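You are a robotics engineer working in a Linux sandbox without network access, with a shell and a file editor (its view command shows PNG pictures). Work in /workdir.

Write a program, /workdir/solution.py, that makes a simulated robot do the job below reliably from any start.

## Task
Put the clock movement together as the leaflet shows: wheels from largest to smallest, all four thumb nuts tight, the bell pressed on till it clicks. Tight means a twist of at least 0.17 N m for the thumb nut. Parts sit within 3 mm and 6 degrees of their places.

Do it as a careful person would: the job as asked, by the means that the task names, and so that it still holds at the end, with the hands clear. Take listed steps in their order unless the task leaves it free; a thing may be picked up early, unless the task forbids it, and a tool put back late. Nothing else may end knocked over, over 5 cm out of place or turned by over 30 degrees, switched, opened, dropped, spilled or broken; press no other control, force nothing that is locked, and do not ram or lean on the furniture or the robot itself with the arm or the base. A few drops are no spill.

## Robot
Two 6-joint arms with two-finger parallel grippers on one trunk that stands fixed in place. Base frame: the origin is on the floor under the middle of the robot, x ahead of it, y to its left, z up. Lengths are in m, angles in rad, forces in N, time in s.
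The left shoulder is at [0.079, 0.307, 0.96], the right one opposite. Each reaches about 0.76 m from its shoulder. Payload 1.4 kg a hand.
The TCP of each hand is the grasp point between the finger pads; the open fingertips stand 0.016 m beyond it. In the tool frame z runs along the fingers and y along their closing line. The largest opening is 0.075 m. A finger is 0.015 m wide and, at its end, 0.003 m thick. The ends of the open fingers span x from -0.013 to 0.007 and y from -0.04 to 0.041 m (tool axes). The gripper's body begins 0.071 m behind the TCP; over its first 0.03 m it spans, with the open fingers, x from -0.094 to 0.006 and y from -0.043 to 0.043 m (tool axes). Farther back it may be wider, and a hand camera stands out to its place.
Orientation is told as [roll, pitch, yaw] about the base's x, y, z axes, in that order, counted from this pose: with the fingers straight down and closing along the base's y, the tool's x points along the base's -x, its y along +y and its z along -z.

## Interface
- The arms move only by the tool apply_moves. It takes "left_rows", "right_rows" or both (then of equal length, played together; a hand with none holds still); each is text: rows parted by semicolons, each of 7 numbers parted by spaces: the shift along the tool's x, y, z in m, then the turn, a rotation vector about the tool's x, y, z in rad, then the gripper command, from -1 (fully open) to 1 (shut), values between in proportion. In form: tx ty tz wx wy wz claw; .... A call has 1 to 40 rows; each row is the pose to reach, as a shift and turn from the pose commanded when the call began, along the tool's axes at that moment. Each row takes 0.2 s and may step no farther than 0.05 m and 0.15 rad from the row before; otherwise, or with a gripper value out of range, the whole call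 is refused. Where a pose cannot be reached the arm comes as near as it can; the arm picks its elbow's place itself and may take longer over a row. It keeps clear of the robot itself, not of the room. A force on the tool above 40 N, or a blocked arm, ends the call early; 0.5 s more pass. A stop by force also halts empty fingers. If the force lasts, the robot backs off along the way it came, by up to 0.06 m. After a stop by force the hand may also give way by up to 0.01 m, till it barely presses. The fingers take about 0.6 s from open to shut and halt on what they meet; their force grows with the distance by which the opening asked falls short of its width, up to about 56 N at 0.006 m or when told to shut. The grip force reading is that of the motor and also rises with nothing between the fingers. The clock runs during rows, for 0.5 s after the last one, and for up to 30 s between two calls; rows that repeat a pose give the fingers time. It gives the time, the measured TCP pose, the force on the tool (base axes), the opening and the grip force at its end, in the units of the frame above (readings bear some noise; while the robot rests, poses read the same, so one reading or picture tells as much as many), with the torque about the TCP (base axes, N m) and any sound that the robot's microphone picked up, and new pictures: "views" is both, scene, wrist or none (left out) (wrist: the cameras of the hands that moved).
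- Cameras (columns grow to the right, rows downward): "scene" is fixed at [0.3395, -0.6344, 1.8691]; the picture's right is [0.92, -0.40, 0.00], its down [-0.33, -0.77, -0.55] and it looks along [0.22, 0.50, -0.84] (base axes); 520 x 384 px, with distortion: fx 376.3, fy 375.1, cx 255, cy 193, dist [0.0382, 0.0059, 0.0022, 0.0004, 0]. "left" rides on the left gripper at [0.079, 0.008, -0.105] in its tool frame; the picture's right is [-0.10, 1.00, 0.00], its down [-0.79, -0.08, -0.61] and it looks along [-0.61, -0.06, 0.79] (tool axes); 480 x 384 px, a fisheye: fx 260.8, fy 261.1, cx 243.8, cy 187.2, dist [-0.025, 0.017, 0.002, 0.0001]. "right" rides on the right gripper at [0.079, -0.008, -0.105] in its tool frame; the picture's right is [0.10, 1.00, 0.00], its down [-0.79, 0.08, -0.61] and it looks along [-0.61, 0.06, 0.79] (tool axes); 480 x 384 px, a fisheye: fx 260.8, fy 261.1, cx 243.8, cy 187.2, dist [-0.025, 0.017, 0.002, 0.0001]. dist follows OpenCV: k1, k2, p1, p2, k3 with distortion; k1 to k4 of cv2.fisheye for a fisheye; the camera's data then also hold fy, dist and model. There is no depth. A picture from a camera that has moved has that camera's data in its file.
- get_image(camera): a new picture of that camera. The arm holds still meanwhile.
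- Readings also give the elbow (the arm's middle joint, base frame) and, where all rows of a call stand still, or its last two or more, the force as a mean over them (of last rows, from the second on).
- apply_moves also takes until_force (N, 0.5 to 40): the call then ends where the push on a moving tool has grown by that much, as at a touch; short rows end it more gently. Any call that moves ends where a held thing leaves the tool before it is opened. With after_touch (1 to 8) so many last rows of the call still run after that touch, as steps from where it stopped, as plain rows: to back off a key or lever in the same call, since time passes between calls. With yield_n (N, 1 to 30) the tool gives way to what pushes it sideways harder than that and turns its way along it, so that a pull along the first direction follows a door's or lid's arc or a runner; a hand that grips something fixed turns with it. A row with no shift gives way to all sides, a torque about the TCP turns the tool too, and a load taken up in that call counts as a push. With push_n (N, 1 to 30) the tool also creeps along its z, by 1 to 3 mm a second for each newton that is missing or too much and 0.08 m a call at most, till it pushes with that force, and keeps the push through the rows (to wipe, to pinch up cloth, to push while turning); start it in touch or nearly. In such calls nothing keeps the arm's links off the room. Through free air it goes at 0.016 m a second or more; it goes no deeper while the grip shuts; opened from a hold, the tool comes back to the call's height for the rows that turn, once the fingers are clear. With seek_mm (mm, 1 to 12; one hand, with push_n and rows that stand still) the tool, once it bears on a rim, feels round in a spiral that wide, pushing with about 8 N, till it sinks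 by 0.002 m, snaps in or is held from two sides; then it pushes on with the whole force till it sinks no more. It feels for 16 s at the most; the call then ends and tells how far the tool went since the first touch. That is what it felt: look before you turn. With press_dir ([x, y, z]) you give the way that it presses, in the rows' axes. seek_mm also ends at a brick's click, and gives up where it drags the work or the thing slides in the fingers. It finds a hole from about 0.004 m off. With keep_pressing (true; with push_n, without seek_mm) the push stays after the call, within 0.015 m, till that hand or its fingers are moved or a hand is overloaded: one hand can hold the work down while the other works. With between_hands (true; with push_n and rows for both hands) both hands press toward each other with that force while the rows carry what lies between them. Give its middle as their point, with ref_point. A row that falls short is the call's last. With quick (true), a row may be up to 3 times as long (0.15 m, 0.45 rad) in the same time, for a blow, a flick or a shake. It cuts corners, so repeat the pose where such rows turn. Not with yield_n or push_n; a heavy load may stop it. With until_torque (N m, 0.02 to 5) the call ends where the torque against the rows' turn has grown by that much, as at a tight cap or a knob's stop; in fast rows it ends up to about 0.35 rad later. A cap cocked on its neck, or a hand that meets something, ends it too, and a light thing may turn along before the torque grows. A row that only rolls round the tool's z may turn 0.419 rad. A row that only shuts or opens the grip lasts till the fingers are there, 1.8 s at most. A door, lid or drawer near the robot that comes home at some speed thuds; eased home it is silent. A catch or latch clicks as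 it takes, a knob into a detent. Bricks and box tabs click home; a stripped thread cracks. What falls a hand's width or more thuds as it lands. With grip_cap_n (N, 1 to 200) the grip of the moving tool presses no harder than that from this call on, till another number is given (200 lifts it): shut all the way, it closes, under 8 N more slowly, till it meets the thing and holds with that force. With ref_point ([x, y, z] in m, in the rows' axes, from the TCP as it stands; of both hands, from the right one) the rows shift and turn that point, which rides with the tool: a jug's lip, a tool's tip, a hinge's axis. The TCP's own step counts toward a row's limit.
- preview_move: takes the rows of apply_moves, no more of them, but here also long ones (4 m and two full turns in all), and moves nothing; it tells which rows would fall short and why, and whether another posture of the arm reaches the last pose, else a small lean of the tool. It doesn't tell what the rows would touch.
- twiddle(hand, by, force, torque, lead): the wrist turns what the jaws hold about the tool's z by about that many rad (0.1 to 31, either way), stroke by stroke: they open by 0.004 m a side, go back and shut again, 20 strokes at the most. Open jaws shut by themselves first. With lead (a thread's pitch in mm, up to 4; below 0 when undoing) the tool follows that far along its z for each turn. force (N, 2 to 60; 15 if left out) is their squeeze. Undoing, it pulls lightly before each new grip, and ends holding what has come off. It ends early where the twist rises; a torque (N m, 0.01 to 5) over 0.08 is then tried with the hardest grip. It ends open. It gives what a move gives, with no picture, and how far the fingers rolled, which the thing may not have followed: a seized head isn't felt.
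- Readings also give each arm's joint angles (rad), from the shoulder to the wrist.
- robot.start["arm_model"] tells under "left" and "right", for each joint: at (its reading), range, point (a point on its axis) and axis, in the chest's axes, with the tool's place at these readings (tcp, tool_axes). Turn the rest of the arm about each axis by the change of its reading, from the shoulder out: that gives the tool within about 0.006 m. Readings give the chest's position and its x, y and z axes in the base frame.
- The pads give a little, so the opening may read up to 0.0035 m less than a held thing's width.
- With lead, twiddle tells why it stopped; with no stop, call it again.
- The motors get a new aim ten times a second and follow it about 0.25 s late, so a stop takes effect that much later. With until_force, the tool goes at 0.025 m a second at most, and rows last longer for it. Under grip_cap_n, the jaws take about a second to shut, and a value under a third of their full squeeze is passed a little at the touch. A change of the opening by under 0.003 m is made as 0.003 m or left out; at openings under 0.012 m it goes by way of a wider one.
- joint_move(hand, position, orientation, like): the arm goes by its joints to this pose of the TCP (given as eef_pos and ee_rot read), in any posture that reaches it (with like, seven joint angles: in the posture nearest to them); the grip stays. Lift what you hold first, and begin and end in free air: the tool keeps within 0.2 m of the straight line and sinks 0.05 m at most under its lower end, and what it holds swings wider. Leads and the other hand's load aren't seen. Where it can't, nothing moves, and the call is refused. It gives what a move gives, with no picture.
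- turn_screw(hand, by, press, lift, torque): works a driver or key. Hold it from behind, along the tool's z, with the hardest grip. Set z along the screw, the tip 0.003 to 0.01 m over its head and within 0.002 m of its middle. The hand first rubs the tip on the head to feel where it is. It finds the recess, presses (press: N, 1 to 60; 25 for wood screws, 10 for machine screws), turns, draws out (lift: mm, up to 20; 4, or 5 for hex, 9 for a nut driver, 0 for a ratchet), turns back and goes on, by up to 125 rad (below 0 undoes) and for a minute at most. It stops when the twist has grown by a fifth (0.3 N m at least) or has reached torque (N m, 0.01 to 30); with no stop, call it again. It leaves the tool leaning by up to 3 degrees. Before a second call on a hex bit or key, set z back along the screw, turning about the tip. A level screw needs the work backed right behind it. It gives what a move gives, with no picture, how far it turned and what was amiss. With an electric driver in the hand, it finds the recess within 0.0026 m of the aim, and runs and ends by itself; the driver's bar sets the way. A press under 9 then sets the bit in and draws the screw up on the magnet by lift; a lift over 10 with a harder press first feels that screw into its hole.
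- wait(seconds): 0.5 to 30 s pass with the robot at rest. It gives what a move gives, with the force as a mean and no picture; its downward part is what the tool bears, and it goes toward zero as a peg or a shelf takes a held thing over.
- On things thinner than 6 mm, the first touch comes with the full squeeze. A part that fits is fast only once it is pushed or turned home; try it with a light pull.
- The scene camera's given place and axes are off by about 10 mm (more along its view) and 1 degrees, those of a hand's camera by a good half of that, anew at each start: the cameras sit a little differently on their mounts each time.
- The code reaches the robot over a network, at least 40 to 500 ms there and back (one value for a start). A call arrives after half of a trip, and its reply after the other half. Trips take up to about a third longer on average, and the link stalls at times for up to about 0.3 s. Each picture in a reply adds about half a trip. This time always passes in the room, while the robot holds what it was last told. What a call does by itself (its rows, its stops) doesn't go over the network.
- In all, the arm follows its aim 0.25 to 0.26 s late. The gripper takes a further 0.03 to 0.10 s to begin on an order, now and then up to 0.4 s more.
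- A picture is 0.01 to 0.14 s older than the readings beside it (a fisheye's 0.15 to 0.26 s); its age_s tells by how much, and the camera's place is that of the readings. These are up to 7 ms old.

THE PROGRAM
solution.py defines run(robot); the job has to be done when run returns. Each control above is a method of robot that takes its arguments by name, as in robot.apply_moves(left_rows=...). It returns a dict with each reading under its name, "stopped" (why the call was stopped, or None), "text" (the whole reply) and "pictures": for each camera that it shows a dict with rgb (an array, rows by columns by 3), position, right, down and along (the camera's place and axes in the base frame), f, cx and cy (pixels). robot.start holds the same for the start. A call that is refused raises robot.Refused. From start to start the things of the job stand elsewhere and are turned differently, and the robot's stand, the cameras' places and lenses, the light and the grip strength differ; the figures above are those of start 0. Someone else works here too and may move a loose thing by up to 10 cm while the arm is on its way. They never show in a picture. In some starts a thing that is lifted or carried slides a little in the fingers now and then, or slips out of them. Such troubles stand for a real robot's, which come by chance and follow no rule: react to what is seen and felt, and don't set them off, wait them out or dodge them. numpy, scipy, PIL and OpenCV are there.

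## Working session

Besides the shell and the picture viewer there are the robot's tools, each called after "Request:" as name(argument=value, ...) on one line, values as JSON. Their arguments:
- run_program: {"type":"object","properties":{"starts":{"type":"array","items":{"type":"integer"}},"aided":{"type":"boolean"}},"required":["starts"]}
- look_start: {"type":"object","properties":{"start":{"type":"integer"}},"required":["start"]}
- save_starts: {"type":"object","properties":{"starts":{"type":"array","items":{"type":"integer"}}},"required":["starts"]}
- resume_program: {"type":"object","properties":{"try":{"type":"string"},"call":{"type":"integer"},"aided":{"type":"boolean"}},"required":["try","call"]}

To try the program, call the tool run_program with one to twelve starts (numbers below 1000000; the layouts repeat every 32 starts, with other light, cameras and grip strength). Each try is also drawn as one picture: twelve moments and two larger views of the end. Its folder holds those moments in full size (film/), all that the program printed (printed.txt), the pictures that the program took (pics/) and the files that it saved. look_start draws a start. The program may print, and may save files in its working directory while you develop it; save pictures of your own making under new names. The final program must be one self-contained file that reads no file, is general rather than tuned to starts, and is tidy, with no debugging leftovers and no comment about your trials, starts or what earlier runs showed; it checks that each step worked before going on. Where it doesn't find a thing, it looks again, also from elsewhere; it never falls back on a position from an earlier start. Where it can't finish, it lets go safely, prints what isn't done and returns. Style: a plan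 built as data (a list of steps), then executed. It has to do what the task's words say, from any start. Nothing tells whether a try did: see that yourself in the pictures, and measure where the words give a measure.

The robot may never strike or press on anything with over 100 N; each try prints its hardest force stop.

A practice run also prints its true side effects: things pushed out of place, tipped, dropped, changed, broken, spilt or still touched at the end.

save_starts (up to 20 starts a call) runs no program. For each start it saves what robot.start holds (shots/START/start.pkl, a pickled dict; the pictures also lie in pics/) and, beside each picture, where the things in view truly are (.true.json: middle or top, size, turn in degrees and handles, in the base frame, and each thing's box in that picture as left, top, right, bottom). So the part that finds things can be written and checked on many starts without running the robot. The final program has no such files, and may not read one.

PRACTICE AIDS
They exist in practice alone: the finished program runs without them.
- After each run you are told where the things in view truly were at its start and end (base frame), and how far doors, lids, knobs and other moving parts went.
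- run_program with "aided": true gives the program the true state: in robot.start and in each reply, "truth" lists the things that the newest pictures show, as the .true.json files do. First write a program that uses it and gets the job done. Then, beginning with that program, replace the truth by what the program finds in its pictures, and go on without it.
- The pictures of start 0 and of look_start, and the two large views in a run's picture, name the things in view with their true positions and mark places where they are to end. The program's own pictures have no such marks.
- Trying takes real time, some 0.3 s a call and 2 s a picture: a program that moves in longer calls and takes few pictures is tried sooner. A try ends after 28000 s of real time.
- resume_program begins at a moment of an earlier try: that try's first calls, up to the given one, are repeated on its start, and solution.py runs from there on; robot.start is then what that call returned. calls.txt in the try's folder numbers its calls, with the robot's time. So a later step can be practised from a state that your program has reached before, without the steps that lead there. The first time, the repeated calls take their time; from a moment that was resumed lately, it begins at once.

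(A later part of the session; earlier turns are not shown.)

```bash
cd /workdir; cat src/10_math.py src/20_shapes.py
```

```text
"""Puts the clock movement together.

The hand cameras fit outline models of the parts to their pictures. One Kalman filter holds the places of the parts
together with the errors of the arms' joint readings, so every move is aimed at what was last seen.
"""
import math
from dataclasses import dataclass, field
from functools import lru_cache
from itertools import groupby, takewhile

import cv2
import numpy as np
from scipy.spatial.transform import Rotation

MM = 0.001
DEG = math.pi / 180
BENCH = 0.76
UP = np.array([0.0, 0.0, 1.0])


class Trouble(Exception):
    """A step did not work."""


# ---------------------------------------------------------------- poses (4 x 4 matrices)

def spin(vector):
    return cv2.Rodrigues(np.asarray(vector, float))[0]


def pose(place=(0, 0, 0), axes=None):
    out = np.eye(4)
    out[:3, 3] = place
    if axes is not None:
        out[:3, :3] = axes
    return out


def upright(x, y, z, yaw=0.0):
    return pose((x, y, z), spin(UP * yaw))


def inverse(a):
    return pose(-a[:3, :3].T @ a[:3, 3], a[:3, :3].T)


def nudged(a, step):
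    """The pose after a shift and a turn along its own axes."""
    return a @ pose(step[:3], spin(step[3:]))


def step_between(a, b):
    turn = a[:3, :3].T @ b[:3, :3]
    sine = np.array([turn[2, 1] - turn[1, 2], turn[0, 2] - turn[2, 0], turn[1, 0] - turn[0, 1]]) / 2
    small = np.trace(turn) > 2.9999
    return np.r_[a[:3, :3].T @ (b[:3, 3] - a[:3, 3]), sine if small else Rotation.from_matrix(turn).as_rotvec()]


def shifted(a, by):
    return pose(a[:3, 3] + by, a[:3, :3])


def carried(a, points):
    return points @ a[:3, :3].T + a[:3, 3]


def yaw_of(a):
    return math.atan2(a[1, 0], a[0, 0])


def wrapped(angle, period=2 * math.pi):
    return (angle + period / 2) % period - period / 2


def unit(vectors):
    return vectors / (np.linalg.norm(vectors, axis=-1, keepdims=True) + 1e-12)


def spread(flat, height, lean, yaw):
    """Standard deviations of a pose, given in mm and degrees."""
    return np.array([flat * MM, flat * MM, height * MM, lean * DEG, lean * DEG, yaw * DEG])


# ---------------------------------------------------------------- the arms' kinematics

DOWN = np.diag([-1.0, 1.0, -1.0])
SHOULDER = {'left': np.array([0.06, 0.3, 0.96]), 'right': np.array([0.06, -0.3, 0.96])}
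JOINT_AXES = np.array([[0, 0, 1], [0, 1, 0], [0, 1, 0], [0, 1, 0], [1, 0, 0], [0, 0, 1]], float)
LINKS = np.array([[0.02, 0, 0], [0, 0, 0.264], [-0.06, 0, 0.245], [0, 0, 0.074], [0, 0, 0], [0.044, 0, 0.1663]])
JOINT_LOW = np.array([-2.58, -1.536, 0.035, -1.536, -1.536, -2.059])
JOINT_HIGH = np.array([2.58, 2.059, 3.054, 1.536, 1.536, 2.059])


def tool_pose(side, joints):
    place, axes = SHOULDER[side], np.eye(3)
    for angle, axis, link in zip(joints, JOINT_AXES, LINKS):
        axes = axes @ spin(axis * angle)
        place = place + axes @ link
    return pose(place, axes)


def joints_for(side, tool):
    """The joint angles for a tool pose, and the length by which the arm could stretch farther."""
    axes = tool[:3, :3]
    wrist = tool[:3, 3] - axes @ LINKS[5] - SHOULDER[side]
    swing = math.atan2(wrist[1], wrist[0])
    local = spin(-UP * swing) @ axes
    pitch = math.atan2(local[0, 2], local[2, 2]) % (2 * math.pi)
    out = math.hypot(wrist[0], wrist[1]) - LINKS[0, 0] - LINKS[3, 2] * math.sin(pitch)
    rise = wrist[2] - LINKS[3, 2] * math.cos(pitch)
    upper, fore, span = LINKS[1, 2], math.hypot(LINKS[2, 0], LINKS[2, 2]), math.hypot(out, rise)
    bend = math.acos(min(1, max(-1, (span ** 2 - upper ** 2 - fore ** 2) / (2 * upper * fore))))
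    shoulder = math.atan2(out, rise) - math.atan2(fore * math.sin(bend), upper + fore * math.cos(bend))
    elbow = bend + math.atan2(-LINKS[2, 0], LINKS[2, 2])
    joints = [swing, shoulder, elbow, pitch - shoulder - elbow, -math.asin(min(1, max(-1, local[1, 2]))),
              math.atan2(local[1, 0], local[1, 1])]
    return np.array(joints), upper + fore - span


def hand_pose(place, heading, tilt):
    """The tool at a place, its fingers closing level and leaning from straight down toward the heading."""
    return pose(place, spin(UP * heading) @ spin((0, -tilt, 0)) @ DOWN)


# ---------------------------------------------------------------- shapes of the things (mm, from the middle of the foot)

# How the inside of an edge differs from its outside, as weights on the logarithms of red, green and blue.
DARK, SOOT, GREY, BLUE, BRASS, MIRROR, GREEN, COPPER, PALE, ANY = range(10)
TONES = np.array([[-.5, -.4, -.1], [-.9, 0, .25], [-.8, 0, .9], [0, -1, 1], [.2, .7, -.8], [.35, 1.15, -2],
                  [-1, .7, .1], [.4, -.4, -.6], [-.2, .4, .3]], np.float32)


@dataclass
class Edge:
    points: np.ndarray
    along: np.ndarray
    inward: np.ndarray
    tone: int
    weight: float = 1.0
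    bulge: float = 0.0
    facing: int = 0
    drop: float = 0.0
    slack: float = 0.3


@dataclass
class Solid:
    """An upright cylinder (depth None) or box."""
    radius: float
    low: float
    high: float
    at: tuple = (0, 0)
    depth: float = None

    def beside(self, points):
        x, y = points[..., 0] / MM - self.at[0], points[..., 1] / MM - self.at[1]
        return (np.hypot(x, y) - self.radius if self.depth is None else np.maximum(abs(x) - self.radius, abs(y) - self.depth)) * MM

    def distance(self, points):
        """How far the points lie beside it or above it; what is under it can't be reached from above."""
        return np.maximum(self.beside(points), points[..., 2] - self.high * MM)

    def hides(self, eye, points):
        start, way = points / MM - [*self.at, 0], (eye - points) / MM + 1e-9
        ends = [((self.low - start[:, 2]) / way[:, 2], (self.high - start[:, 2]) / way[:, 2])]
        if self.depth is None:
            a, b = (way[:, :2] ** 2).sum(1), (way[:, :2] * start[:, :2]).sum(1)
            root = np.sqrt(np.maximum(0, b * b - a * ((start[:, :2] ** 2).sum(1) - self.radius ** 2)))
            ends.append(((-b - root) / a, (-b + root) / a))
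        else:
            ends += [((-half - start[:, k]) / way[:, k], (half - start[:, k]) / way[:, k])
                     for k, half in enumerate((self.radius, self.depth))]
        enter, leave = np.min(ends, 1).max(0).clip(0), np.max(ends, 1).min(0).clip(None, 1)
        return (leave - enter) * np.linalg.norm(way, axis=1) > 1.0


class Drawers:
    """All that lies behind the plane x = 0, and in front of it: the top board's rim, upright ridges that cover the
    columns of knobs, and the fan beside the chest."""
    PITCH, KNOB_RADIUS, KNOB_LENGTH, RIM, RIM_LEVEL = 178, 16, 27, 17, 230
    FAN_X, FAN_Y, FAN_Z = -165, -490, 130

    def distance(self, points):
        x, y, z = np.moveaxis(points / MM, -1, 0)
        knobs = np.maximum(abs(wrapped(y, self.PITCH)) - self.KNOB_RADIUS, -x - self.KNOB_LENGTH)
        fan = np.max([self.FAN_X - x, y - self.FAN_Y, self.FAN_Z - z], 0)
        return np.min([-x - self.RIM * (z > self.RIM_LEVEL), knobs, fan], 0) * MM

    def intrusion(self, points):
        """How far the points have to be drawn back to pass along the front."""
        return (points[:, 0] - np.where(points[:, 1] < (self.FAN_Y + 15) * MM, self.FAN_X, -self.KNOB_LENGTH) * MM).max()

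    @staticmethod
    def hides(_, points):
        return np.zeros(len(points), bool)


def ring(radius, z, tone, at=(0, 0), weight=1.0, hollow=False, facing=0):
    """A level circle; with facing 1 only the half toward the eye counts, with -1 only the other."""
    count = int(np.clip(radius * 2.4, 8, 40))
    angles = np.arange(count) * 2 * math.pi / count
    out = np.c_[np.cos(angles), np.sin(angles), np.zeros(count)]
    return [Edge(out * radius + [*at, z], np.cross(UP, out) * 2 * math.pi * radius / count, out if hollow else -out, tone, weight,
                 facing=facing)]


def line(a, b, inward, tone, weight=1.0, bulge=0.0, pitch=6):
    a, b = np.array(a, float), np.array(b, float)
    count = max(1, round(np.linalg.norm(b - a) / pitch))
    points = a + (b - a) * ((np.arange(count) + 0.5) / count)[:, None]
    return [Edge(points, np.tile((b - a) / count, (count, 1)), np.tile(inward, (count, 1)), tone, weight, bulge)]


def oblong(half_x, half_y, z, tone, at=(0, 0), hollow=False, drop=0.0, slack=0.3):
    """A level rectangle; where its side face shows, the outline lies lower by the drop."""
    corners = np.array([[1, 1, 0], [-1, 1, 0], [-1, -1, 0], [1, -1, 0]]) * [half_x, half_y, 0] + [*at, z]
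    sides = []
    for a, b in zip(corners, np.roll(corners, -1, 0)):
        way = unit(b - a)
        sides += line(a + 2 * way, b - 2 * way, np.cross(UP, way) * (-1 if hollow else 1), tone)
    return [Edge(*(np.vstack([getattr(side, name) for side in sides]) for name in ('points', 'along', 'inward')), tone, drop=drop, slack=slack)]


def rod(radius, low, high, tone, at=(0, 0), weight=1.0):
    """The two outlines of an upright cylinder; where they lie depends on the view."""
    left, right = (line((*at, low), (*at, high), np.array([side, 0, 0]), tone, pitch=4.5)[0] for side in (1, -1))
    return [Edge(*(np.vstack([getattr(left, name), getattr(right, name)]) for name in ('points', 'along', 'inward')),
                 tone, weight, radius)]


def ball(radius, z, tone, at=(0, 0), weight=1.0):
    """The outline of a ball: a circle that faces the eye."""
    edge = ring(radius, z, tone)[0]
    return [Edge(np.tile([*at, z], (len(edge.points), 1)), edge.along, edge.inward, tone, weight, -radius)]


class Shape:
    """A fit counts if the share of the edges is in view, within the range, and if it reaches the score it needs."""

    def __init__(self, edges, solids, round_=True, needs=0.47, share=0.25, range_=None):
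        self.edges, self.solids, self.round, self.needs, self.share = edges, solids, round_, needs, share
        self.small, self.range = round_, range_ or (0.36 if round_ else 0.45)
        self.points, self.along = (np.vstack([getattr(edge, name) for edge in edges]) * MM for name in ('points', 'along'))
        self.inward = np.vstack([edge.inward for edge in edges]).astype(float)
        self.group = np.concatenate([[k] * len(edge.points) for k, edge in enumerate(edges)])
        self.tone, self.weight, self.bulge, self.facing, self.drop = (
            np.array([getattr(edge, name) for edge in edges])[self.group] for name in ('tone', 'weight', 'bulge', 'facing', 'drop'))

    def seen_from(self, eye):
        """Points on the edges, the ways along and inward from them, and which of them are hidden by the thing itself."""
        along, inward = self.along.copy(), self.inward.copy()
        view = unit(eye - self.points)
        side = unit(np.cross(UP, view))
        over = np.cross(view, side)
        curved, balls = self.bulge != 0, self.bulge < 0
        inward[curved] = (side * inward[:, :1] + over * inward[:, 1:2])[curved]
        along[balls] = (side * along[:, :1] + over * along[:, 1:2])[balls]
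        away = (inward * view).sum(1)
        points = self.points - (inward * abs(self.bulge)[:, None] + UP * (self.drop * (away < 0))[:, None]) * MM
        return points, along, inward, self.hides(eye, points) | (self.facing * away > 0)

    def hides(self, eye, points):
        return np.any([solid.hides(eye, points) for solid in self.solids] + [np.zeros(len(points), bool)], 0)

    def distance(self, points):
        return np.min([solid.distance(points) for solid in self.solids], 0)


@dataclass
class Turned:
    """A round part as it shows from any side: drums (radius, low, high), the height at which it is taken when it lies,
    and the tilts (degrees) at which it can come to rest."""
    drums: list
    spot: float
    rests: tuple
    bore: float = 2.0

    @property
    def shape(self):
        edges = [edge for radius, low, high in self.drums
                 for edge in rod(radius, low, high, ANY) + ring(radius - 0.3, low, ANY) + ring(radius - 0.3, high, ANY)]
        ends = min(drum[1] for drum in self.drums), max(drum[2] for drum in self.drums)
        bores = [edge for z in ends if self.bore for edge in ring(self.bore, z, DARK, weight=2)]
        return Shape(edges + bores, [Solid(radius - 0.9, low + 0.2, high - 0.2) for radius, low, high in self.drums])


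class Fallen(Shape):
    """A round part tilted toward x. Its frame lies on the ground, under the spot at which it is taken."""

    def __init__(self, turned, tilt):
        self.standing, self.tilt = turned.shape, tilt
        super().__init__(self.standing.edges, [], False, 0.5, range_=0.4)
        self.spot = max((turned.spot - z) * math.cos(tilt) + radius * abs(math.sin(tilt))
                        for radius, *ends in turned.drums for z in ends) * MM
        self.lie = pose(UP * self.spot, spin((0, tilt, 0))) @ pose(-UP * turned.spot * MM)
        self.small, self.points = True, carried(self.lie, self.points)
        self.solids = [Solid(np.hypot(*self.points[:, :2].T).max() / MM, 0, self.points[:, 2].max() / MM)]

    def seen_from(self, eye):
        points, along, inward, hidden = self.standing.seen_from(carried(inverse(self.lie), eye))
        return carried(self.lie, points), along @ self.lie[:3, :3].T, inward @ self.lie[:3, :3].T, hidden

    def hides(self, eye, points):
        return self.standing.hides(carried(inverse(self.lie), eye), carried(inverse(self.lie), points))

    def touches(self, points):
        local = carried(inverse(self.lie), points)
        return any(((solid.distance(local) < MM) & (local[:, 2] > (solid.low - 1) * MM)).any() for solid in self.standing.solids)


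PLATE_TOP, PIN_TOP, STUD_TOP = 31, 65, 87
WHEEL_HEIGHT, HUB_RADIUS, PILLAR_HEIGHT, NUT_HEIGHT, NUT_RADIUS = 40, 7.1, 42, 14, 12.6
FRONT_SHEET, POST_TOP, POST_RADIUS, POST_PIN_TOP, BELL_HEIGHT = 3, 23, 6.5, 33, 28
FRONT_SEAT, FRONT_TOP, THREAD_START, BELL_SEAT = 73, 76, 82, 85
BAIZE, REST_HEIGHT = 8, 10
STUDS = [(60, 39.4), (-60, 39.4), (-60, -39.4), (60, -39.4)]
PINS = [(-35.9, -2), (-4.35, 10.6), (18.25, -9.7), (39.05, 6.5)]
WHEEL_PEGS = [(-28.1, 30.4), (-105.2, 30.4), (44.8, 30.4), (107.9, 30.4)]
PILLAR_PEGS = [(-85.1, -37.6), (-29.1, -37.6), (26.9, -37.6), (82.9, -37.6)]


def wheel(radius, z, tone, edges=(), solids=()):
    top = ring(HUB_RADIUS, WHEEL_HEIGHT, GREY) + ring(1.6, WHEEL_HEIGHT, DARK, weight=3)
    return Shape(top + ring(radius, z, tone) + list(edges),
                 [Solid(HUB_RADIUS - 1.2, 0, WHEEL_HEIGHT - 0.2), Solid(radius - 1, z - 3, z - 0.3), *solids])


def label(y, z):
    """A drawer's label, on the plane x = 0."""
    edge, stand = oblong(10, 15, 0, PALE)[0], np.array([[0, 0, 1], [0, 1, 0], [1, 0, 0]])
    return Edge(edge.points @ stand + [0, y, z], edge.along @ stand, edge.inward @ stand, PALE)


def sheet(z):
    """The outlines of the front plate and of its two windows. The glint on their bevels shifts them in a picture."""
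    windows = [edge for x in (-32.3, 32.3) for edge in oblong(24.7, 28.2, z - 0.5, MIRROR, (x, 0), True, 2.2, 0.8)]
    return oblong(72.5, 51.4, z - 0.5, MIRROR, drop=2.2, slack=0.8) + windows


def stacked(shape, x, y, z):
    return [Solid(part.radius, part.low + z, part.high + z, (part.at[0] + x, part.at[1] + y), part.depth) for part in shape.solids]


FOOT = ring(6.4, 1.6, DARK, facing=1)
BACK_PLATE = Shape(
    oblong(72.3, 51.5, PLATE_TOP, BRASS)
    + [edge for at in STUDS for edge in rod(3.2, 75, 84, GREY, at, 1.5) + ring(3.05, 74.2, GREY, at, 0.7, facing=1)
       + ring(2.6, 87.3, GREY, at, 0.7, facing=-1) + rod(2.5, PLATE_TOP + 2, 72, ANY, at, 0.2)]
    + [edge for at in PINS for edge in ball(2.05, 65.1, GREY, at, 1.2)],
    [Solid(82, 0, 24, depth=60), Solid(71.8, 0, PLATE_TOP - 0.3, depth=51)]
    + [Solid(2.2, 0, STUD_TOP, at) for at in STUDS] + [Solid(1.2, 0, PIN_TOP - 2, at) for at in PINS], False)
FRONT_PLATE = Shape(
    sheet(FRONT_SHEET) + [edge for at in STUDS for edge in ring(2.9, FRONT_SHEET, DARK, at)]
    + rod(POST_RADIUS, FRONT_SHEET + 2, POST_TOP - 1, ANY, weight=0.4) + ball(2.5, 31.9, GREY),
    [Solid(71.5, 0, FRONT_SHEET - 0.3, (0, y), 11) for y in (-39.7, 39.7)]
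    + [Solid(6.5, 0, FRONT_SHEET - 0.3, (x, 0), 28) for x in (-65, 0, 65)]
    + [Solid(POST_RADIUS - 0.5, 0, POST_TOP), Solid(1.8, 0, POST_PIN_TOP - 3)], False)
TRAY = Shape(oblong(123.1, 54.7, BAIZE, GREEN), [Solid(130, 0, BAIZE - 0.3, depth=62)], False, 0.6)
REST = Shape([edge for x in (-35, 35) for edge in oblong(5, 56, REST_HEIGHT, PALE, (x, 0), drop=REST_HEIGHT)],
             [Solid(4.5, 0, REST_HEIGHT - 0.3, (x, 0), 56) for x in (-35, 35)] + [Solid(30, 0, 5, depth=6)], False)
CHEST = Shape([label(y, z) for y in np.arange(-2, 3) * Drawers.PITCH for z in (95, 209)], [Drawers()], False,
              share=0.12, range_=1.0)
WHEELS = [wheel(25.4, 4.6, BRASS, ring(21.7, 17.2, BRASS), [Solid(21.2, 0, 16.9)]),
          wheel(23, 20.1, BRASS, ring(15.6, 20.1, BRASS, hollow=True)),
          wheel(18.3, 23.1, BRASS, ring(12, 23.1, BRASS, hollow=True) + FOOT),
          wheel(13.2, 27.4, ANY, ring(13.2, 27.4, GREY, weight=0.3) + ring(8.7, 27.4, ANY, hollow=True, weight=0.5) + FOOT)]
PILLAR = Shape(ring(7.8, 42.3, BLUE, facing=-1) + ring(3.25, 41, DARK) + ring(7.6, 0.5, DARK, facing=1)
               + rod(5.7, 10, 14, DARK) + rod(6.6, 19, 23, DARK) + rod(5.7, 28, 32, DARK),
               [Solid(5.3, 0, 40.5), Solid(7.2, 0, 3), Solid(7.2, 38, 40.5)])
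NUT = Shape(ring(11.85, NUT_HEIGHT, GREY, facing=-1) + ring(11.85, 12.3, GREY, weight=0.7, facing=1)
            + ring(2.6, NUT_HEIGHT, DARK, weight=2.5), [Solid(NUT_RADIUS - 0.5, 0, NUT_HEIGHT - 0.2)], needs=0.42, range_=0.42)
BELL = Shape(ring(21.8, 0.7, COPPER) + ring(7.5, 25.4, ANY, weight=0.5), [Solid(21, 1, 4), Solid(17, 0, 10), Solid(6, 0, BELL_HEIGHT - 3.5)],
             range_=0.42)
MOVEMENT = Shape(
    oblong(72.3, 51.5, PLATE_TOP, BRASS) + sheet(FRONT_TOP) + ball(2.5, FRONT_SEAT + 31.9, GREY)
    + [edge for at in PINS for edge in ring(HUB_RADIUS, PLATE_TOP + WHEEL_HEIGHT - 0.3, GREY, at)]
    + [edge for at in STUDS for edge in rod(3.2, 78, 85, GREY, at, 1.5) + ring(2.6, 87.3, GREY, at, 0.7, facing=-1)
       + rod(5.7, 41, 45, BLUE, at) + rod(6.6, 50, 54, BLUE, at) + ring(7.6, 31.5, BLUE, at, facing=1)],
    BACK_PLATE.solids + stacked(FRONT_PLATE, 0, 0, FRONT_SEAT) + [Solid(5.2, PLATE_TOP, FRONT_SEAT, at) for at in STUDS]
    + [solid for shape, at in zip(WHEELS, PINS) for solid in stacked(shape, *at, PLATE_TOP)], False, 0.42)
TURNED = {WHEELS[0]: Turned([(25.2, 1.6, 4.6), (21.7, 4.6, 17.2), (HUB_RADIUS, 17.2, WHEEL_HEIGHT)], 32, (120,)),
          WHEELS[1]: Turned([(6.4, 0, 17.1), (22.6, 17.1, 20.1), (HUB_RADIUS, 20.1, WHEEL_HEIGHT)], 33, (46, 128)),
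          WHEELS[2]: Turned([(6.4, 0, 20.1), (18, 20.1, 23.1), (HUB_RADIUS, 23.1, WHEEL_HEIGHT)], 34, (59, 123)),
          WHEELS[3]: Turned([(6.4, 0, 24.4), (13.2, 24.4, 27.4), (HUB_RADIUS, 27.4, WHEEL_HEIGHT)], 36, (74, 116)),
          PILLAR: Turned([(7.8, 0, 3), (6.1, 6, 36), (7.8, 39, PILLAR_HEIGHT)], 31, (90,), 3.2),
          NUT: Turned([(6.5, 0, 4.5), (12.3, 4.5, NUT_HEIGHT)], 8, (90, 180), 2.6),
          BELL: Turned([(21.6, 0.3, 6), (7, 15, 27)], 22, (125, 180), 0)}

# A finger's outline in the tool frame, y counted from its pad: the back edge, the end, then the outer edge.
FINGER = np.array([[-62.5, 3, -50], [-9.1, -0.2, 12.4], [5.3, 0.15, 16], [5.4, 2.85, 16], [6.2, 7.5, -12.1], [6.3, 23.4, -50]])
FINGER_PARTS = [np.vstack([FINGER[1:5], [[-30, 1, -12], [6.2, 0, -12]]]),
                np.vstack([FINGER[[0, 4, 5]], [[-30, 1, -12], [6.2, 0, -12], [6.3, 2, -62], [6.3, 24, -62]]])]


@lru_cache
def hand_points(opening):
    """Points on the fingers, on the gripper's body and round the camera, in the tool frame."""
    finger = []
    for z in (16, 12, 8, 4, 0, -5, -10, -16, -23, -31, -40, -50, -60):
        rear, thick = np.interp(z, (-60, 12.4, 16), (-71, -9.1, 3)), np.interp(z, (-60, -50, -12, 16), (24, 23.4, 7.5, 2.9))
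        for part in np.linspace(0, 1, 3 + int((6 - rear) / 5)):
            finger += [(6 + (rear - 6) * part, y, z) for y in (0, thick + (3 - thick) * part)]
    finger = np.array(finger) + [0, opening / MM / 2, 0]
    body = [(x, y, z) for z, count in ((-71, 11), (-115, 5)) for x in np.linspace(-94, 6, count) for y in np.linspace(-43, 43, count)]
    camera = [(x, y, z) for y in np.linspace(-30, 30, 8)
              for x, z in [(x, -89) for x in np.linspace(57, 101, 6)] + [(101, z) for z in (-101, -114, -127)]]
    return np.vstack([finger, finger * [1, -1, 1], body, camera]) * MM


def fingers(opening):
    edges = []
    for side in (1, -1):
        corners = (FINGER + [0, opening / MM / 2, 0]) * [1, side, 1]
        parts = [(0.25, 0.95, (1, side, -1)), (0.1, 0.9, (0, side, -1)), (0.1, 0.9, (-1, 0, -1)),
                 (0.05, 0.95, (0, -side, 0)), (0.05, 0.75, (0, -side, 0))]
        for a, b, (first, last, inward) in zip(corners, corners[1:], parts):
            edges += line(a + (b - a) * first, a + (b - a) * last, unit(np.array(inward, float)), SOOT, pitch=4)
    return Shape(edges, [], False)
```

```bash
cd /workdir; cat src/30_vision.py src/40_belief.py src/45_sight.py
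```

```text
# ---------------------------------------------------------------- fitting shapes to pictures

@dataclass
class Fit:
    """Where a shape lies in a camera's frame, and what its edges alone tell about a further step from there."""
    pose: np.ndarray
    information: np.ndarray
    pull: np.ndarray
    score: float
    shown: float
    detail: dict = field(default_factory=dict)
    good: bool = False


class Picture:
    EDGE = 0.03

    def __init__(self, data):
        self.focal, self.centre = np.array([data['f'], data['fy']]), np.array([data['cx'], data['cy']])
        self.bend = np.array(data['dist'])
        self.rgb = np.asarray(data['rgb'], np.float32)
        self.size = np.array(self.rgb.shape[1::-1])
        soft = cv2.GaussianBlur(self.rgb, (0, 0), 0.6) + 0.2 * np.median(self.rgb[10:160].mean(2)) + 3
        self.colours = np.log(soft).astype(np.float32)
        self.blind = np.zeros(self.rgb.shape[:2], np.uint8)
        self.slopes = {}

    def pixels(self, points):
        radius = np.hypot(points[..., 0], points[..., 1]) + 1e-12
        angle = np.arctan2(radius, points[..., 2])
        scale = angle * np.polyval([*self.bend[::-1], 1], angle * angle) / radius
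        return points[..., :2] * scale[..., None] * self.focal + self.centre

    def cover(self, points):
        """Marks the hull of these points as hidden."""
        hull = cv2.convexHull(self.pixels(points).clip(-2000, 2000).round().astype(np.int32))
        cv2.fillConvexPoly(self.blind, hull, 1)
        cv2.polylines(self.blind, [hull], True, 1, 4)

    def shows(self, pixels):
        inside = ((pixels > 3) & (pixels < self.size - 4)).all(-1)
        at = (pixels * inside[..., None]).round().astype(int)
        return inside & (self.blind[at[..., 1], at[..., 0]] == 0)

    def slope(self, blur):
        """The gradient of the colours, by rows, columns, direction and colour."""
        if blur not in self.slopes:
            soft = cv2.GaussianBlur(self.colours, (0, 0), blur)
            self.slopes[blur] = np.stack([cv2.Sobel(soft, cv2.CV_32F, *order) for order in ((1, 0), (0, 1))], 2) * (blur + 1) / 16
        return self.slopes[blur]

    @staticmethod
    def toned(rise, tones):
        signed = (rise * TONES[np.minimum(tones, ANY - 1)]).sum(-1)
        return np.where(tones == ANY, np.linalg.norm(rise, axis=-1) * 0.5, signed)

    def trace(self, shape, at, screens):
        """The shape's edges in the picture: where they are, how they run and how a step of the shape moves them."""
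        eye = inverse(at)[:3, 3]
        points, along, inward, hidden = shape.seen_from(eye)
        seen = carried(at, points)
        for other, place in screens:
            local = inverse(place)
            hidden |= other.hides(local[:3, 3], carried(local, seen))
        pixels = self.pixels(seen)
        moves = np.stack([(self.pixels(seen + 1e-5 * axis) - pixels) / 1e-5 for axis in at[:3, :3].T], -1)
        along = np.einsum('nij,nj->ni', moves, along)
        normal = unit(along[:, ::-1] * [1, -1])
        normal *= np.sign(np.einsum('ni,nij,nj->n', normal, moves, inward))[:, None]
        moves = np.concatenate([moves, np.cross(points[:, None], moves)], -1)
        weight = shape.weight * (~hidden & self.shows(pixels)) * np.minimum(1, np.linalg.norm(along, axis=1) / 2 + 0.3)
        return pixels, along, normal, moves, weight

    def edges_near(self, pixels, along, normal, tones, reach):
        """For each point the way along its normal to the best edge of its tone, and that edge's strength."""
        ways = np.arange(-reach - 1.5, reach + 1.6, 0.5)
        grid = (pixels[:, None, None] + np.linspace(-0.4, 0.4, 5)[:, None, None] * along[:, None, None]
                + ways[:, None] * normal[:, None, None]).reshape(-1, len(ways), 2).astype(np.float32)
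        values = cv2.remap(self.colours, grid, None, cv2.INTER_CUBIC, borderMode=cv2.BORDER_REPLICATE)
        values = values.reshape(len(pixels), 5, len(ways), -1).mean(1)
        rise, ways = self.toned(values[:, 4:] - values[:, :-4], tones[:, None]) / 2, ways[2:-2]
        before, here, after = rise[:, :-2], rise[:, 1:-1], rise[:, 2:]
        worth = np.where((here >= before) & (here > after), here, 0).clip(0) * np.exp(-(ways[1:-1] / reach) ** 2)
        best = (np.arange(len(pixels)), worth.argmax(1))
        fine = (before[best] - after[best]) / np.minimum(before[best] - 2 * here[best] + after[best], -1e-6) / 4
        return ways[1:-1][best[1]] + fine.clip(-0.25, 0.25), np.where(worth[best] > 0, here[best], 0)

    def guesses(self, shape, at, covariance, screens):
        """The steps, among many that the covariance allows, after which the shape lies best on edges."""
        pixels, _, normal, moves, weight = self.trace(shape, at, screens)
        use = np.flatnonzero(weight > 0)
        if len(use) < 6:
            return [np.zeros(6)]
        use = use[::max(1, len(use) // 70)]
        root = np.linalg.cholesky(covariance)
        across = np.einsum('ni,nij->nj', normal[use], moves[use]) @ root
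        _, sizes, axes = np.linalg.svd(across / math.sqrt(len(use)), full_matrices=False)
        if sizes[0] < 0.7:
            return [np.zeros(6)]
        blur = 1.0 if sizes[0] < 4 or shape.small else 2.0
        while True:
            ticks = [np.arange(-count, count + 1) * blur / size for size in sizes[:4] for count in [int(3 * size / blur)]]
            if np.prod([len(tick) for tick in ticks]) < 30000:
                break
            blur += 0.5
        tries = np.stack(np.meshgrid(*ticks), -1).reshape(-1, 4)
        tries = tries[(tries ** 2).sum(1) < 11]
        steps = tries @ axes[:4] @ root.T
        where = (pixels[use] + np.einsum('nij,kj->kni', moves[use], steps)).round().astype(int).clip(0, self.size - 1)
        rise = np.einsum('knic,ni->knc', self.slope(blur)[where[..., 1], where[..., 0]], normal[use].astype(np.float32))
        strength = self.toned(rise, shape.tone[use]).clip(0) * (self.blind[where[..., 1], where[..., 0]] == 0)
        scores = (strength / (strength + 1.5 * self.EDGE)) @ weight[use] / weight[use].sum() - 0.004 * (tries ** 2).sum(1)
        found = []
        while len(found) < 4 and scores.max() > (0.75 * found[0][0] if found else -1):
            best = scores.argmax()
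            found.append((scores[best], steps[best]))
            scores[np.linalg.norm((tries - tries[best]) * sizes[:4], axis=1) < 2.5 * blur] = -2
        return [step for _, step in found]

    def refine(self, shape, expected, covariance, step, screens, reaches):
        groups = np.eye(len(shape.edges))[shape.group]
        belief = np.diag(np.r_[np.zeros(6), [edge.slack ** -2 for edge in shape.edges]])
        prior = np.linalg.inv(covariance)
        for reach in reaches:
            at = nudged(expected, step)
            pixels, along, normal, moves, weight = self.trace(shape, at, screens)
            way, strength = self.edges_near(pixels, along, normal, shape.tone, reach)
            sure = strength ** 2 / (strength ** 2 + self.EDGE ** 2)
            rows = np.hstack([np.einsum('ni,nij->nj', normal, moves), groups])
            miss = way
            for _ in range(3):
                trust = 2.5 * weight * sure / (1 + (miss / (reach / 3)) ** 2)
                information, pull = rows.T @ (rows * trust[:, None]) + belief, rows.T @ (trust * way)
                whole = information.copy()
                whole[:6, :6] += prior
                change = np.linalg.solve(whole, pull - np.r_[prior @ step, np.zeros(len(shape.edges))])
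                miss = way - rows @ change
            step = step + change[:6]
        coupling = information[:6, 6:] @ np.linalg.inv(information[6:, 6:])
        agrees = sure * np.exp(-(miss / 1.0) ** 2)
        return Fit(at, information[:6, :6] - coupling @ information[6:, :6], pull[:6] - coupling @ pull[6:],
                   (agrees @ weight) / (weight.sum() + 2), weight.sum() / shape.weight.sum(),
                   dict(pixels=pixels, normal=normal, moves=moves, weight=weight, way=way, trust=trust, agrees=agrees,
                        surprise=step @ prior @ step))

    def fit(self, shape, expected, covariance, screens=()):
        covariance = covariance + np.eye(6) * 1e-10
        reaches = (3, 2, 2) if shape.small else (6, 4, 3, 2, 2)
        fits = [self.refine(shape, expected, covariance, step, screens, reaches)
                for step in self.guesses(shape, expected, covariance, screens)]
        return max(fits, key=lambda fit: fit.score - 0.004 * fit.detail['surprise'])

    def level_edges(self, camera, grid, tone):
        """On a level grid of points: the way in which the tone rises, of length near 1 at an edge, and what is in view."""
        pixels = self.pixels(carried(inverse(camera), grid)).astype(np.float32)
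        shown = self.shows(pixels).astype(np.float32)
        level = cv2.GaussianBlur(cv2.remap(self.colours, pixels, None, cv2.INTER_LINEAR) @ TONES[tone], (0, 0), 0.8)
        rise = np.dstack(np.gradient(level))
        return np.dstack([rise / (np.linalg.norm(rise, axis=2, keepdims=True) + self.EDGE), np.ones_like(shown)]) * shown[..., None]

    def knots(self, camera, grid):
        """On a grid of points: how strongly edges of all directions crowd round each, and which of them are in view."""
        pixels = self.pixels(carried(inverse(camera), grid)).astype(np.float32)
        shown = self.shows(pixels) & (np.linalg.norm(grid - camera[:3, 3], axis=2) < 0.4)
        level = cv2.remap(cv2.GaussianBlur(self.colours, (0, 0), 0.8), pixels, None, cv2.INTER_LINEAR)
        rows, columns = np.gradient(level, axis=(0, 1))
        weight = cv2.erode(shown.astype(np.float32), None) / ((rows ** 2 + columns ** 2).sum(2) + (5 * self.EDGE) ** 2)
        a, b, c = (cv2.GaussianBlur(product.sum(2) * weight, (0, 0), 3.5) for product in (rows ** 2, rows * columns, columns ** 2))
        return (a + c - np.hypot(a - c, 2 * b)) * shown, shown

    def scan(self, camera, shape, middle, reach, count):
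        """Upright poses round a middle at which the shape's level edges lie best on edges, each with its score."""
        pitch = (1.5 if shape.round else 3.5) * MM
        use = np.flatnonzero((shape.bulge == 0) & (shape.tone != ANY) & (shape.facing == 0))
        border, size = int(np.linalg.norm(shape.points[use, :2], axis=1).max() / pitch) + 2, int(reach / pitch)
        ticks = np.arange(-size - border, size + border + 1) * pitch
        grid = np.dstack([*np.meshgrid(ticks, ticks, indexing='ij'), np.zeros((len(ticks),) * 2)]) + middle
        kinds = list(zip(shape.points[use, 2], shape.tone[use]))
        edges = {(z, tone): self.level_edges(camera, grid + UP * z, tone).astype(np.float32) for z, tone in set(kinds)}
        yaws, scores = [0.0] if shape.round else np.arange(0, math.pi, 3 * pitch / (border * pitch) / 2), []
        for yaw in yaws:
            cells, inward = (shape.points[use] @ spin(UP * yaw).T / pitch).round().astype(int) + border, shape.inward[use] @ spin(UP * yaw).T
            total = np.zeros((2 * size + 1, 2 * size + 1, 2), np.float32)
            for kind, (row, column, _), way, weight in zip(kinds, cells, inward, shape.weight[use]):
                total += cv2.transform(edges[kind][row:row + len(total), column:column + len(total)],
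                                       weight * np.array([[way[0], way[1], 0], [0, 0, 1]]))
            scores.append(total[..., 0] / np.maximum(total[..., 1], 0.75 * shape.weight[use].sum()))
        best, turn, found = np.max(scores, 0), np.argmax(scores, 0), []
        for _ in range(count):
            row, column = np.unravel_index(best.argmax(), best.shape)
            found.append((best[row, column], upright(*grid[row + border, column + border], yaws[turn[row, column]])))
            cv2.circle(best, (int(column), int(row)), 6, -1, -1)
        return found


# ---------------------------------------------------------------- what is known, and how well

class Unknown:
    """A pose, or six joint offsets, that the filter estimates."""

    def __init__(self, value, slot):
        self.value, self.slot = value, slot

    def moved(self, start, step):
        self.value = start + step if start.ndim == 1 else nudged(start, step)


class Filter:
    def __init__(self):
        self.unknowns, self.covariance = [], np.zeros((0, 0))

    def add(self, value, sigma):
        size = len(self.covariance)
        self.unknowns.append(Unknown(value, slice(size, size + 6)))
        self.covariance = np.pad(self.covariance, (0, 6))
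        self.loosen(self.unknowns[-1], sigma)
        return self.unknowns[-1]

    def loosen(self, unknown, sigma):
        self.covariance[unknown.slot, unknown.slot] += np.diag(sigma ** 2) if sigma.ndim == 1 else sigma

    def reset(self, unknown, value, sigma):
        unknown.value = value
        self.covariance[unknown.slot] = self.covariance[:, unknown.slot] = 0
        self.loosen(unknown, sigma)

    def state(self):
        return [unknown.value for unknown in self.unknowns], self.covariance.copy()

    def restore(self, state):
        self.covariance = state[1].copy()
        for unknown, value in zip(self.unknowns, state[0]):
            unknown.value = value

    def linearise(self, predict, unknowns):
        expected, slopes = predict(), np.zeros((6, len(self.covariance)))
        for unknown in unknowns:
            value = unknown.value
            for k, step in enumerate(np.eye(6) * 1e-5):
                unknown.moved(value, step)
                slopes[:, unknown.slot.start + k] = step_between(expected, predict()) / 1e-5
            unknown.value = value
        return expected, slopes

    def expect(self, predict, unknowns):
        expected, slopes = self.linearise(predict, unknowns)
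        return expected, slopes @ self.covariance @ slopes.T

    def absorb(self, predict, unknowns, fit):
        starts, change = [unknown.value for unknown in self.unknowns], np.zeros(len(self.covariance))
        for _ in range(3):
            expected, slopes = self.linearise(predict, unknowns)
            shared = self.covariance @ slopes.T
            gain = shared @ np.linalg.inv(np.eye(6) + fit.information @ slopes @ shared)
            before, change = change, gain @ (fit.pull + fit.information @ (step_between(expected, fit.pose) + slopes @ change))
            for unknown, start in zip(self.unknowns, starts):
                unknown.moved(start, change[unknown.slot])
            if abs(change - before).max() < 0.005:
                break
        self.covariance -= gain @ fit.information @ shared.T
        self.covariance = (self.covariance + self.covariance.T) / 2


class Thing:
    """A part; its place is counted from what bears it: another thing, an arm, or (None) the base frame."""

    def __init__(self, belief, name, shape, pinch=0.0, width=0.0):
        """The fingertips take it at the height pinch, where it has that width."""
        self.belief, self.name, self.shape, self.standing = belief, name, shape, shape
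        self.standing_pinch, self.width = pinch * MM, width * MM
        self.local, self.bearer, self.found = belief.add(np.eye(4), np.zeros(6)), None, False
        self.screwed, self.dropped, self.pins = 0.0, False, {}

    def put(self, bearer, local, sigma):
        self.bearer, self.found = bearer, True
        self.belief.reset(self.local, local, sigma)

    def lose(self):
        self.put(None, upright(*self.place[:2], BENCH), np.zeros(6))
        self.shape, self.found, self.dropped = self.standing, False, True

    @property
    def fallen(self):
        return isinstance(self.shape, Fallen)

    @property
    def pinch(self):
        return max(self.shape.spot, 7.5 * MM) if self.fallen else self.standing_pinch

    def doubt(self, flat, height, lean, yaw):
        return spread(min(flat, 0.05) if self.fast else flat, height, lean, 0.01 if self.shape.round else yaw)

    @property
    def fast(self):
        """Whether it has been screwed on so far that it can't leave its stud."""
        return self.screwed > 1.5

    @property
    def known(self):
        return self.found and (self.bearer.known if isinstance(self.bearer, Thing) else True)

    @property
    def pose(self):
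        return self.bearer.pose @ self.local.value if self.bearer else self.local.value

    @property
    def place(self):
        return self.pose[:3, 3]

    @property
    def unknowns(self):
        return [self.local] + (self.bearer.unknowns if self.bearer else [])


class Limb:
    """Where a tool and its camera truly are, given the joint readings."""
    PLAY = spread(0.9, 0.9, 0.25, 0.25)

    def __init__(self, belief, side, reply):
        self.belief, self.side = belief, side
        self.offsets = belief.add(np.zeros(6), np.array([0.7, 1.2, 1.4, 2.3, 1.8, 2.5]) * DEG)
        self.play = belief.add(np.eye(4), self.PLAY)
        self.read(reply)
        data = reply['pictures'][side]
        left, _, right = np.linalg.svd(np.array([data['right'], data['down'], data['along']]).T)
        self.mount = belief.add(inverse(tool_pose(side, self.joints)) @ pose(data['position'], left @ right), spread(4, 9, 0.5, 0.5))

    def read(self, reply):
        axes = Rotation.from_euler('xyz', reply[self.side + '_ee_rot']).as_matrix() @ DOWN
        self.joints = joints_for(self.side, pose(reply[self.side + '_eef_pos'], axes))[0]
        self.reply, self.opening = reply, reply[self.side + '_opening']

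    @property
    def pose(self):
        return tool_pose(self.side, self.joints + self.offsets.value) @ self.play.value

    @property
    def unknowns(self):
        return [self.offsets, self.play]

    @property
    def camera(self):
        return self.pose @ self.mount.value

    def fit_mount(self, data):
        """Finds the camera's place on the hand from the outline of the fingers."""
        question = (lambda: inverse(self.mount.value), [self.mount])
        fit = Picture(data).fit(fingers(self.opening), *self.belief.expect(*question))
        if fit.score > 0.55:
            self.belief.absorb(*question, fit)
        return fit.score > 0.55

    def picture(self, data):
        """A new picture, with the hand blanked out."""
        picture, to_camera = Picture(data), inverse(self.mount.value)
        for side in (1, -1):
            for part in FINGER_PARTS:
                picture.cover(carried(to_camera, (part * MM + [0, self.opening / 2, 0]) * [1, side, 1]))
        picture.blind[295:] = 1
        return picture

    def question(self, thing):
        """The thing's pose in this camera, and the unknowns on which it depends."""
        return lambda: inverse(self.camera) @ thing.pose, list(dict.fromkeys([self.mount, *self.unknowns, *thing.unknowns]))


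class Look:
    """One picture of one hand, used to update what is known."""

    def __init__(self, limb, things):
        self.limb, self.belief, self.things, self.joints = limb, limb.belief, things, limb.joints
        self.picture = limb.picture(limb.reply['pictures'][limb.side])
        self.fits, self.later = {}, None
        self.belief.loosen(limb.offsets, np.full(6, 0.03 * DEG))
        self.belief.reset(limb.play, np.eye(4), limb.PLAY)

    def __enter__(self):
        """Takes the limb back to where it was for this picture; the joints' play is found anew with each."""
        self.later, self.limb.joints = self.limb.joints, self.joints
        self.belief.reset(self.limb.play, np.eye(4), self.limb.PLAY)
        return self

    def __exit__(self, *_):
        self.limb.joints = self.later
        self.belief.reset(self.limb.play, np.eye(4), self.limb.PLAY)

    def screens(self, thing):
        """The other things that may stand between the camera and this one."""
        camera, far = self.limb.camera, self.distance(thing)
        return [(other.shape, inverse(camera) @ other.pose) for other in self.things
                if other is not thing and other.known and self.distance(other) < far + 0.1
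                and np.linalg.norm(other.place - thing.place) < 0.25]

    def distance(self, thing):
        return np.linalg.norm(thing.place - self.limb.camera[:3, 3])

    def shown(self, thing):
        """The share of the thing's edges that the picture should show."""
        if not thing.known or self.distance(thing) > thing.shape.range:
            return 0
        at = inverse(self.limb.camera) @ thing.pose
        return self.picture.trace(thing.shape, at, self.screens(thing))[-1].sum() / thing.shape.weight.sum() * (at[2, 3] > 0.02)

    def try_fit(self, thing, doubt=None):
        expected, covariance = self.belief.expect(*self.limb.question(thing))
        if doubt is not None:
            covariance = covariance + (np.diag(doubt ** 2) if doubt.ndim == 1 else doubt)
        fit = self.picture.fit(thing.shape, expected, covariance, self.screens(thing))
        vague = math.sqrt(covariance[0, 0] + covariance[1, 1]) > 4 * MM
        fit.good = fit.score > thing.shape.needs + 0.07 * vague and fit.shown > thing.shape.share * (1 + vague)
        return fit

    def see(self, thing, doubt=None):
        """Finds the thing where it is expected or, failing that, within the doubt; tells whether it did."""
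        self.fits.pop(thing, None)
        if self.shown(thing) < thing.shape.share:
            return False
        fit = self.try_fit(thing)
        if doubt is not None and fit.score < thing.shape.needs + 0.15:
            other = self.try_fit(thing, np.hypot(doubt, spread(2, 3, 1.5, 1) * (not thing.shape.small)))
            if other.good and other.score > fit.score + 0.06:
                fit = other
                self.belief.loosen(thing.local, doubt)
                if not thing.shape.small:
                    self.belief.loosen(self.limb.offsets, np.full(6, 0.5 * DEG))
        self.fits[thing] = fit
        if fit.good:
            self.belief.absorb(*self.limb.question(thing), fit)
        return fit.good

    def see_held(self, thing, anew):
        """Finds how the thing sits in the fingers: anew, or where it has plainly slid along their pads or swung between them."""
        closing = thing.local.value[1, :3]
        slide = np.diag(thing.doubt(0.3, 2, 0.3, 2) ** 2)
        for way in np.r_[np.cross(closing, UP) * 0.7 * MM, 0, 0, 0], np.r_[np.cross(UP * thing.pinch, closing), closing] * 3 * DEG:
            slide = slide + np.outer(way, way)
        self.fits[thing], other = self.try_fit(thing), self.try_fit(thing, slide)
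        if other.score > 0.35 and (anew or other.score > self.fits[thing].score + 0.1):
            self.fits[thing] = other
            self.belief.loosen(thing.local, slide / 4 if anew else slide)
            self.belief.absorb(*self.limb.question(thing), other)

    def saw(self, thing):
        return thing in self.fits and self.fits[thing].good
```

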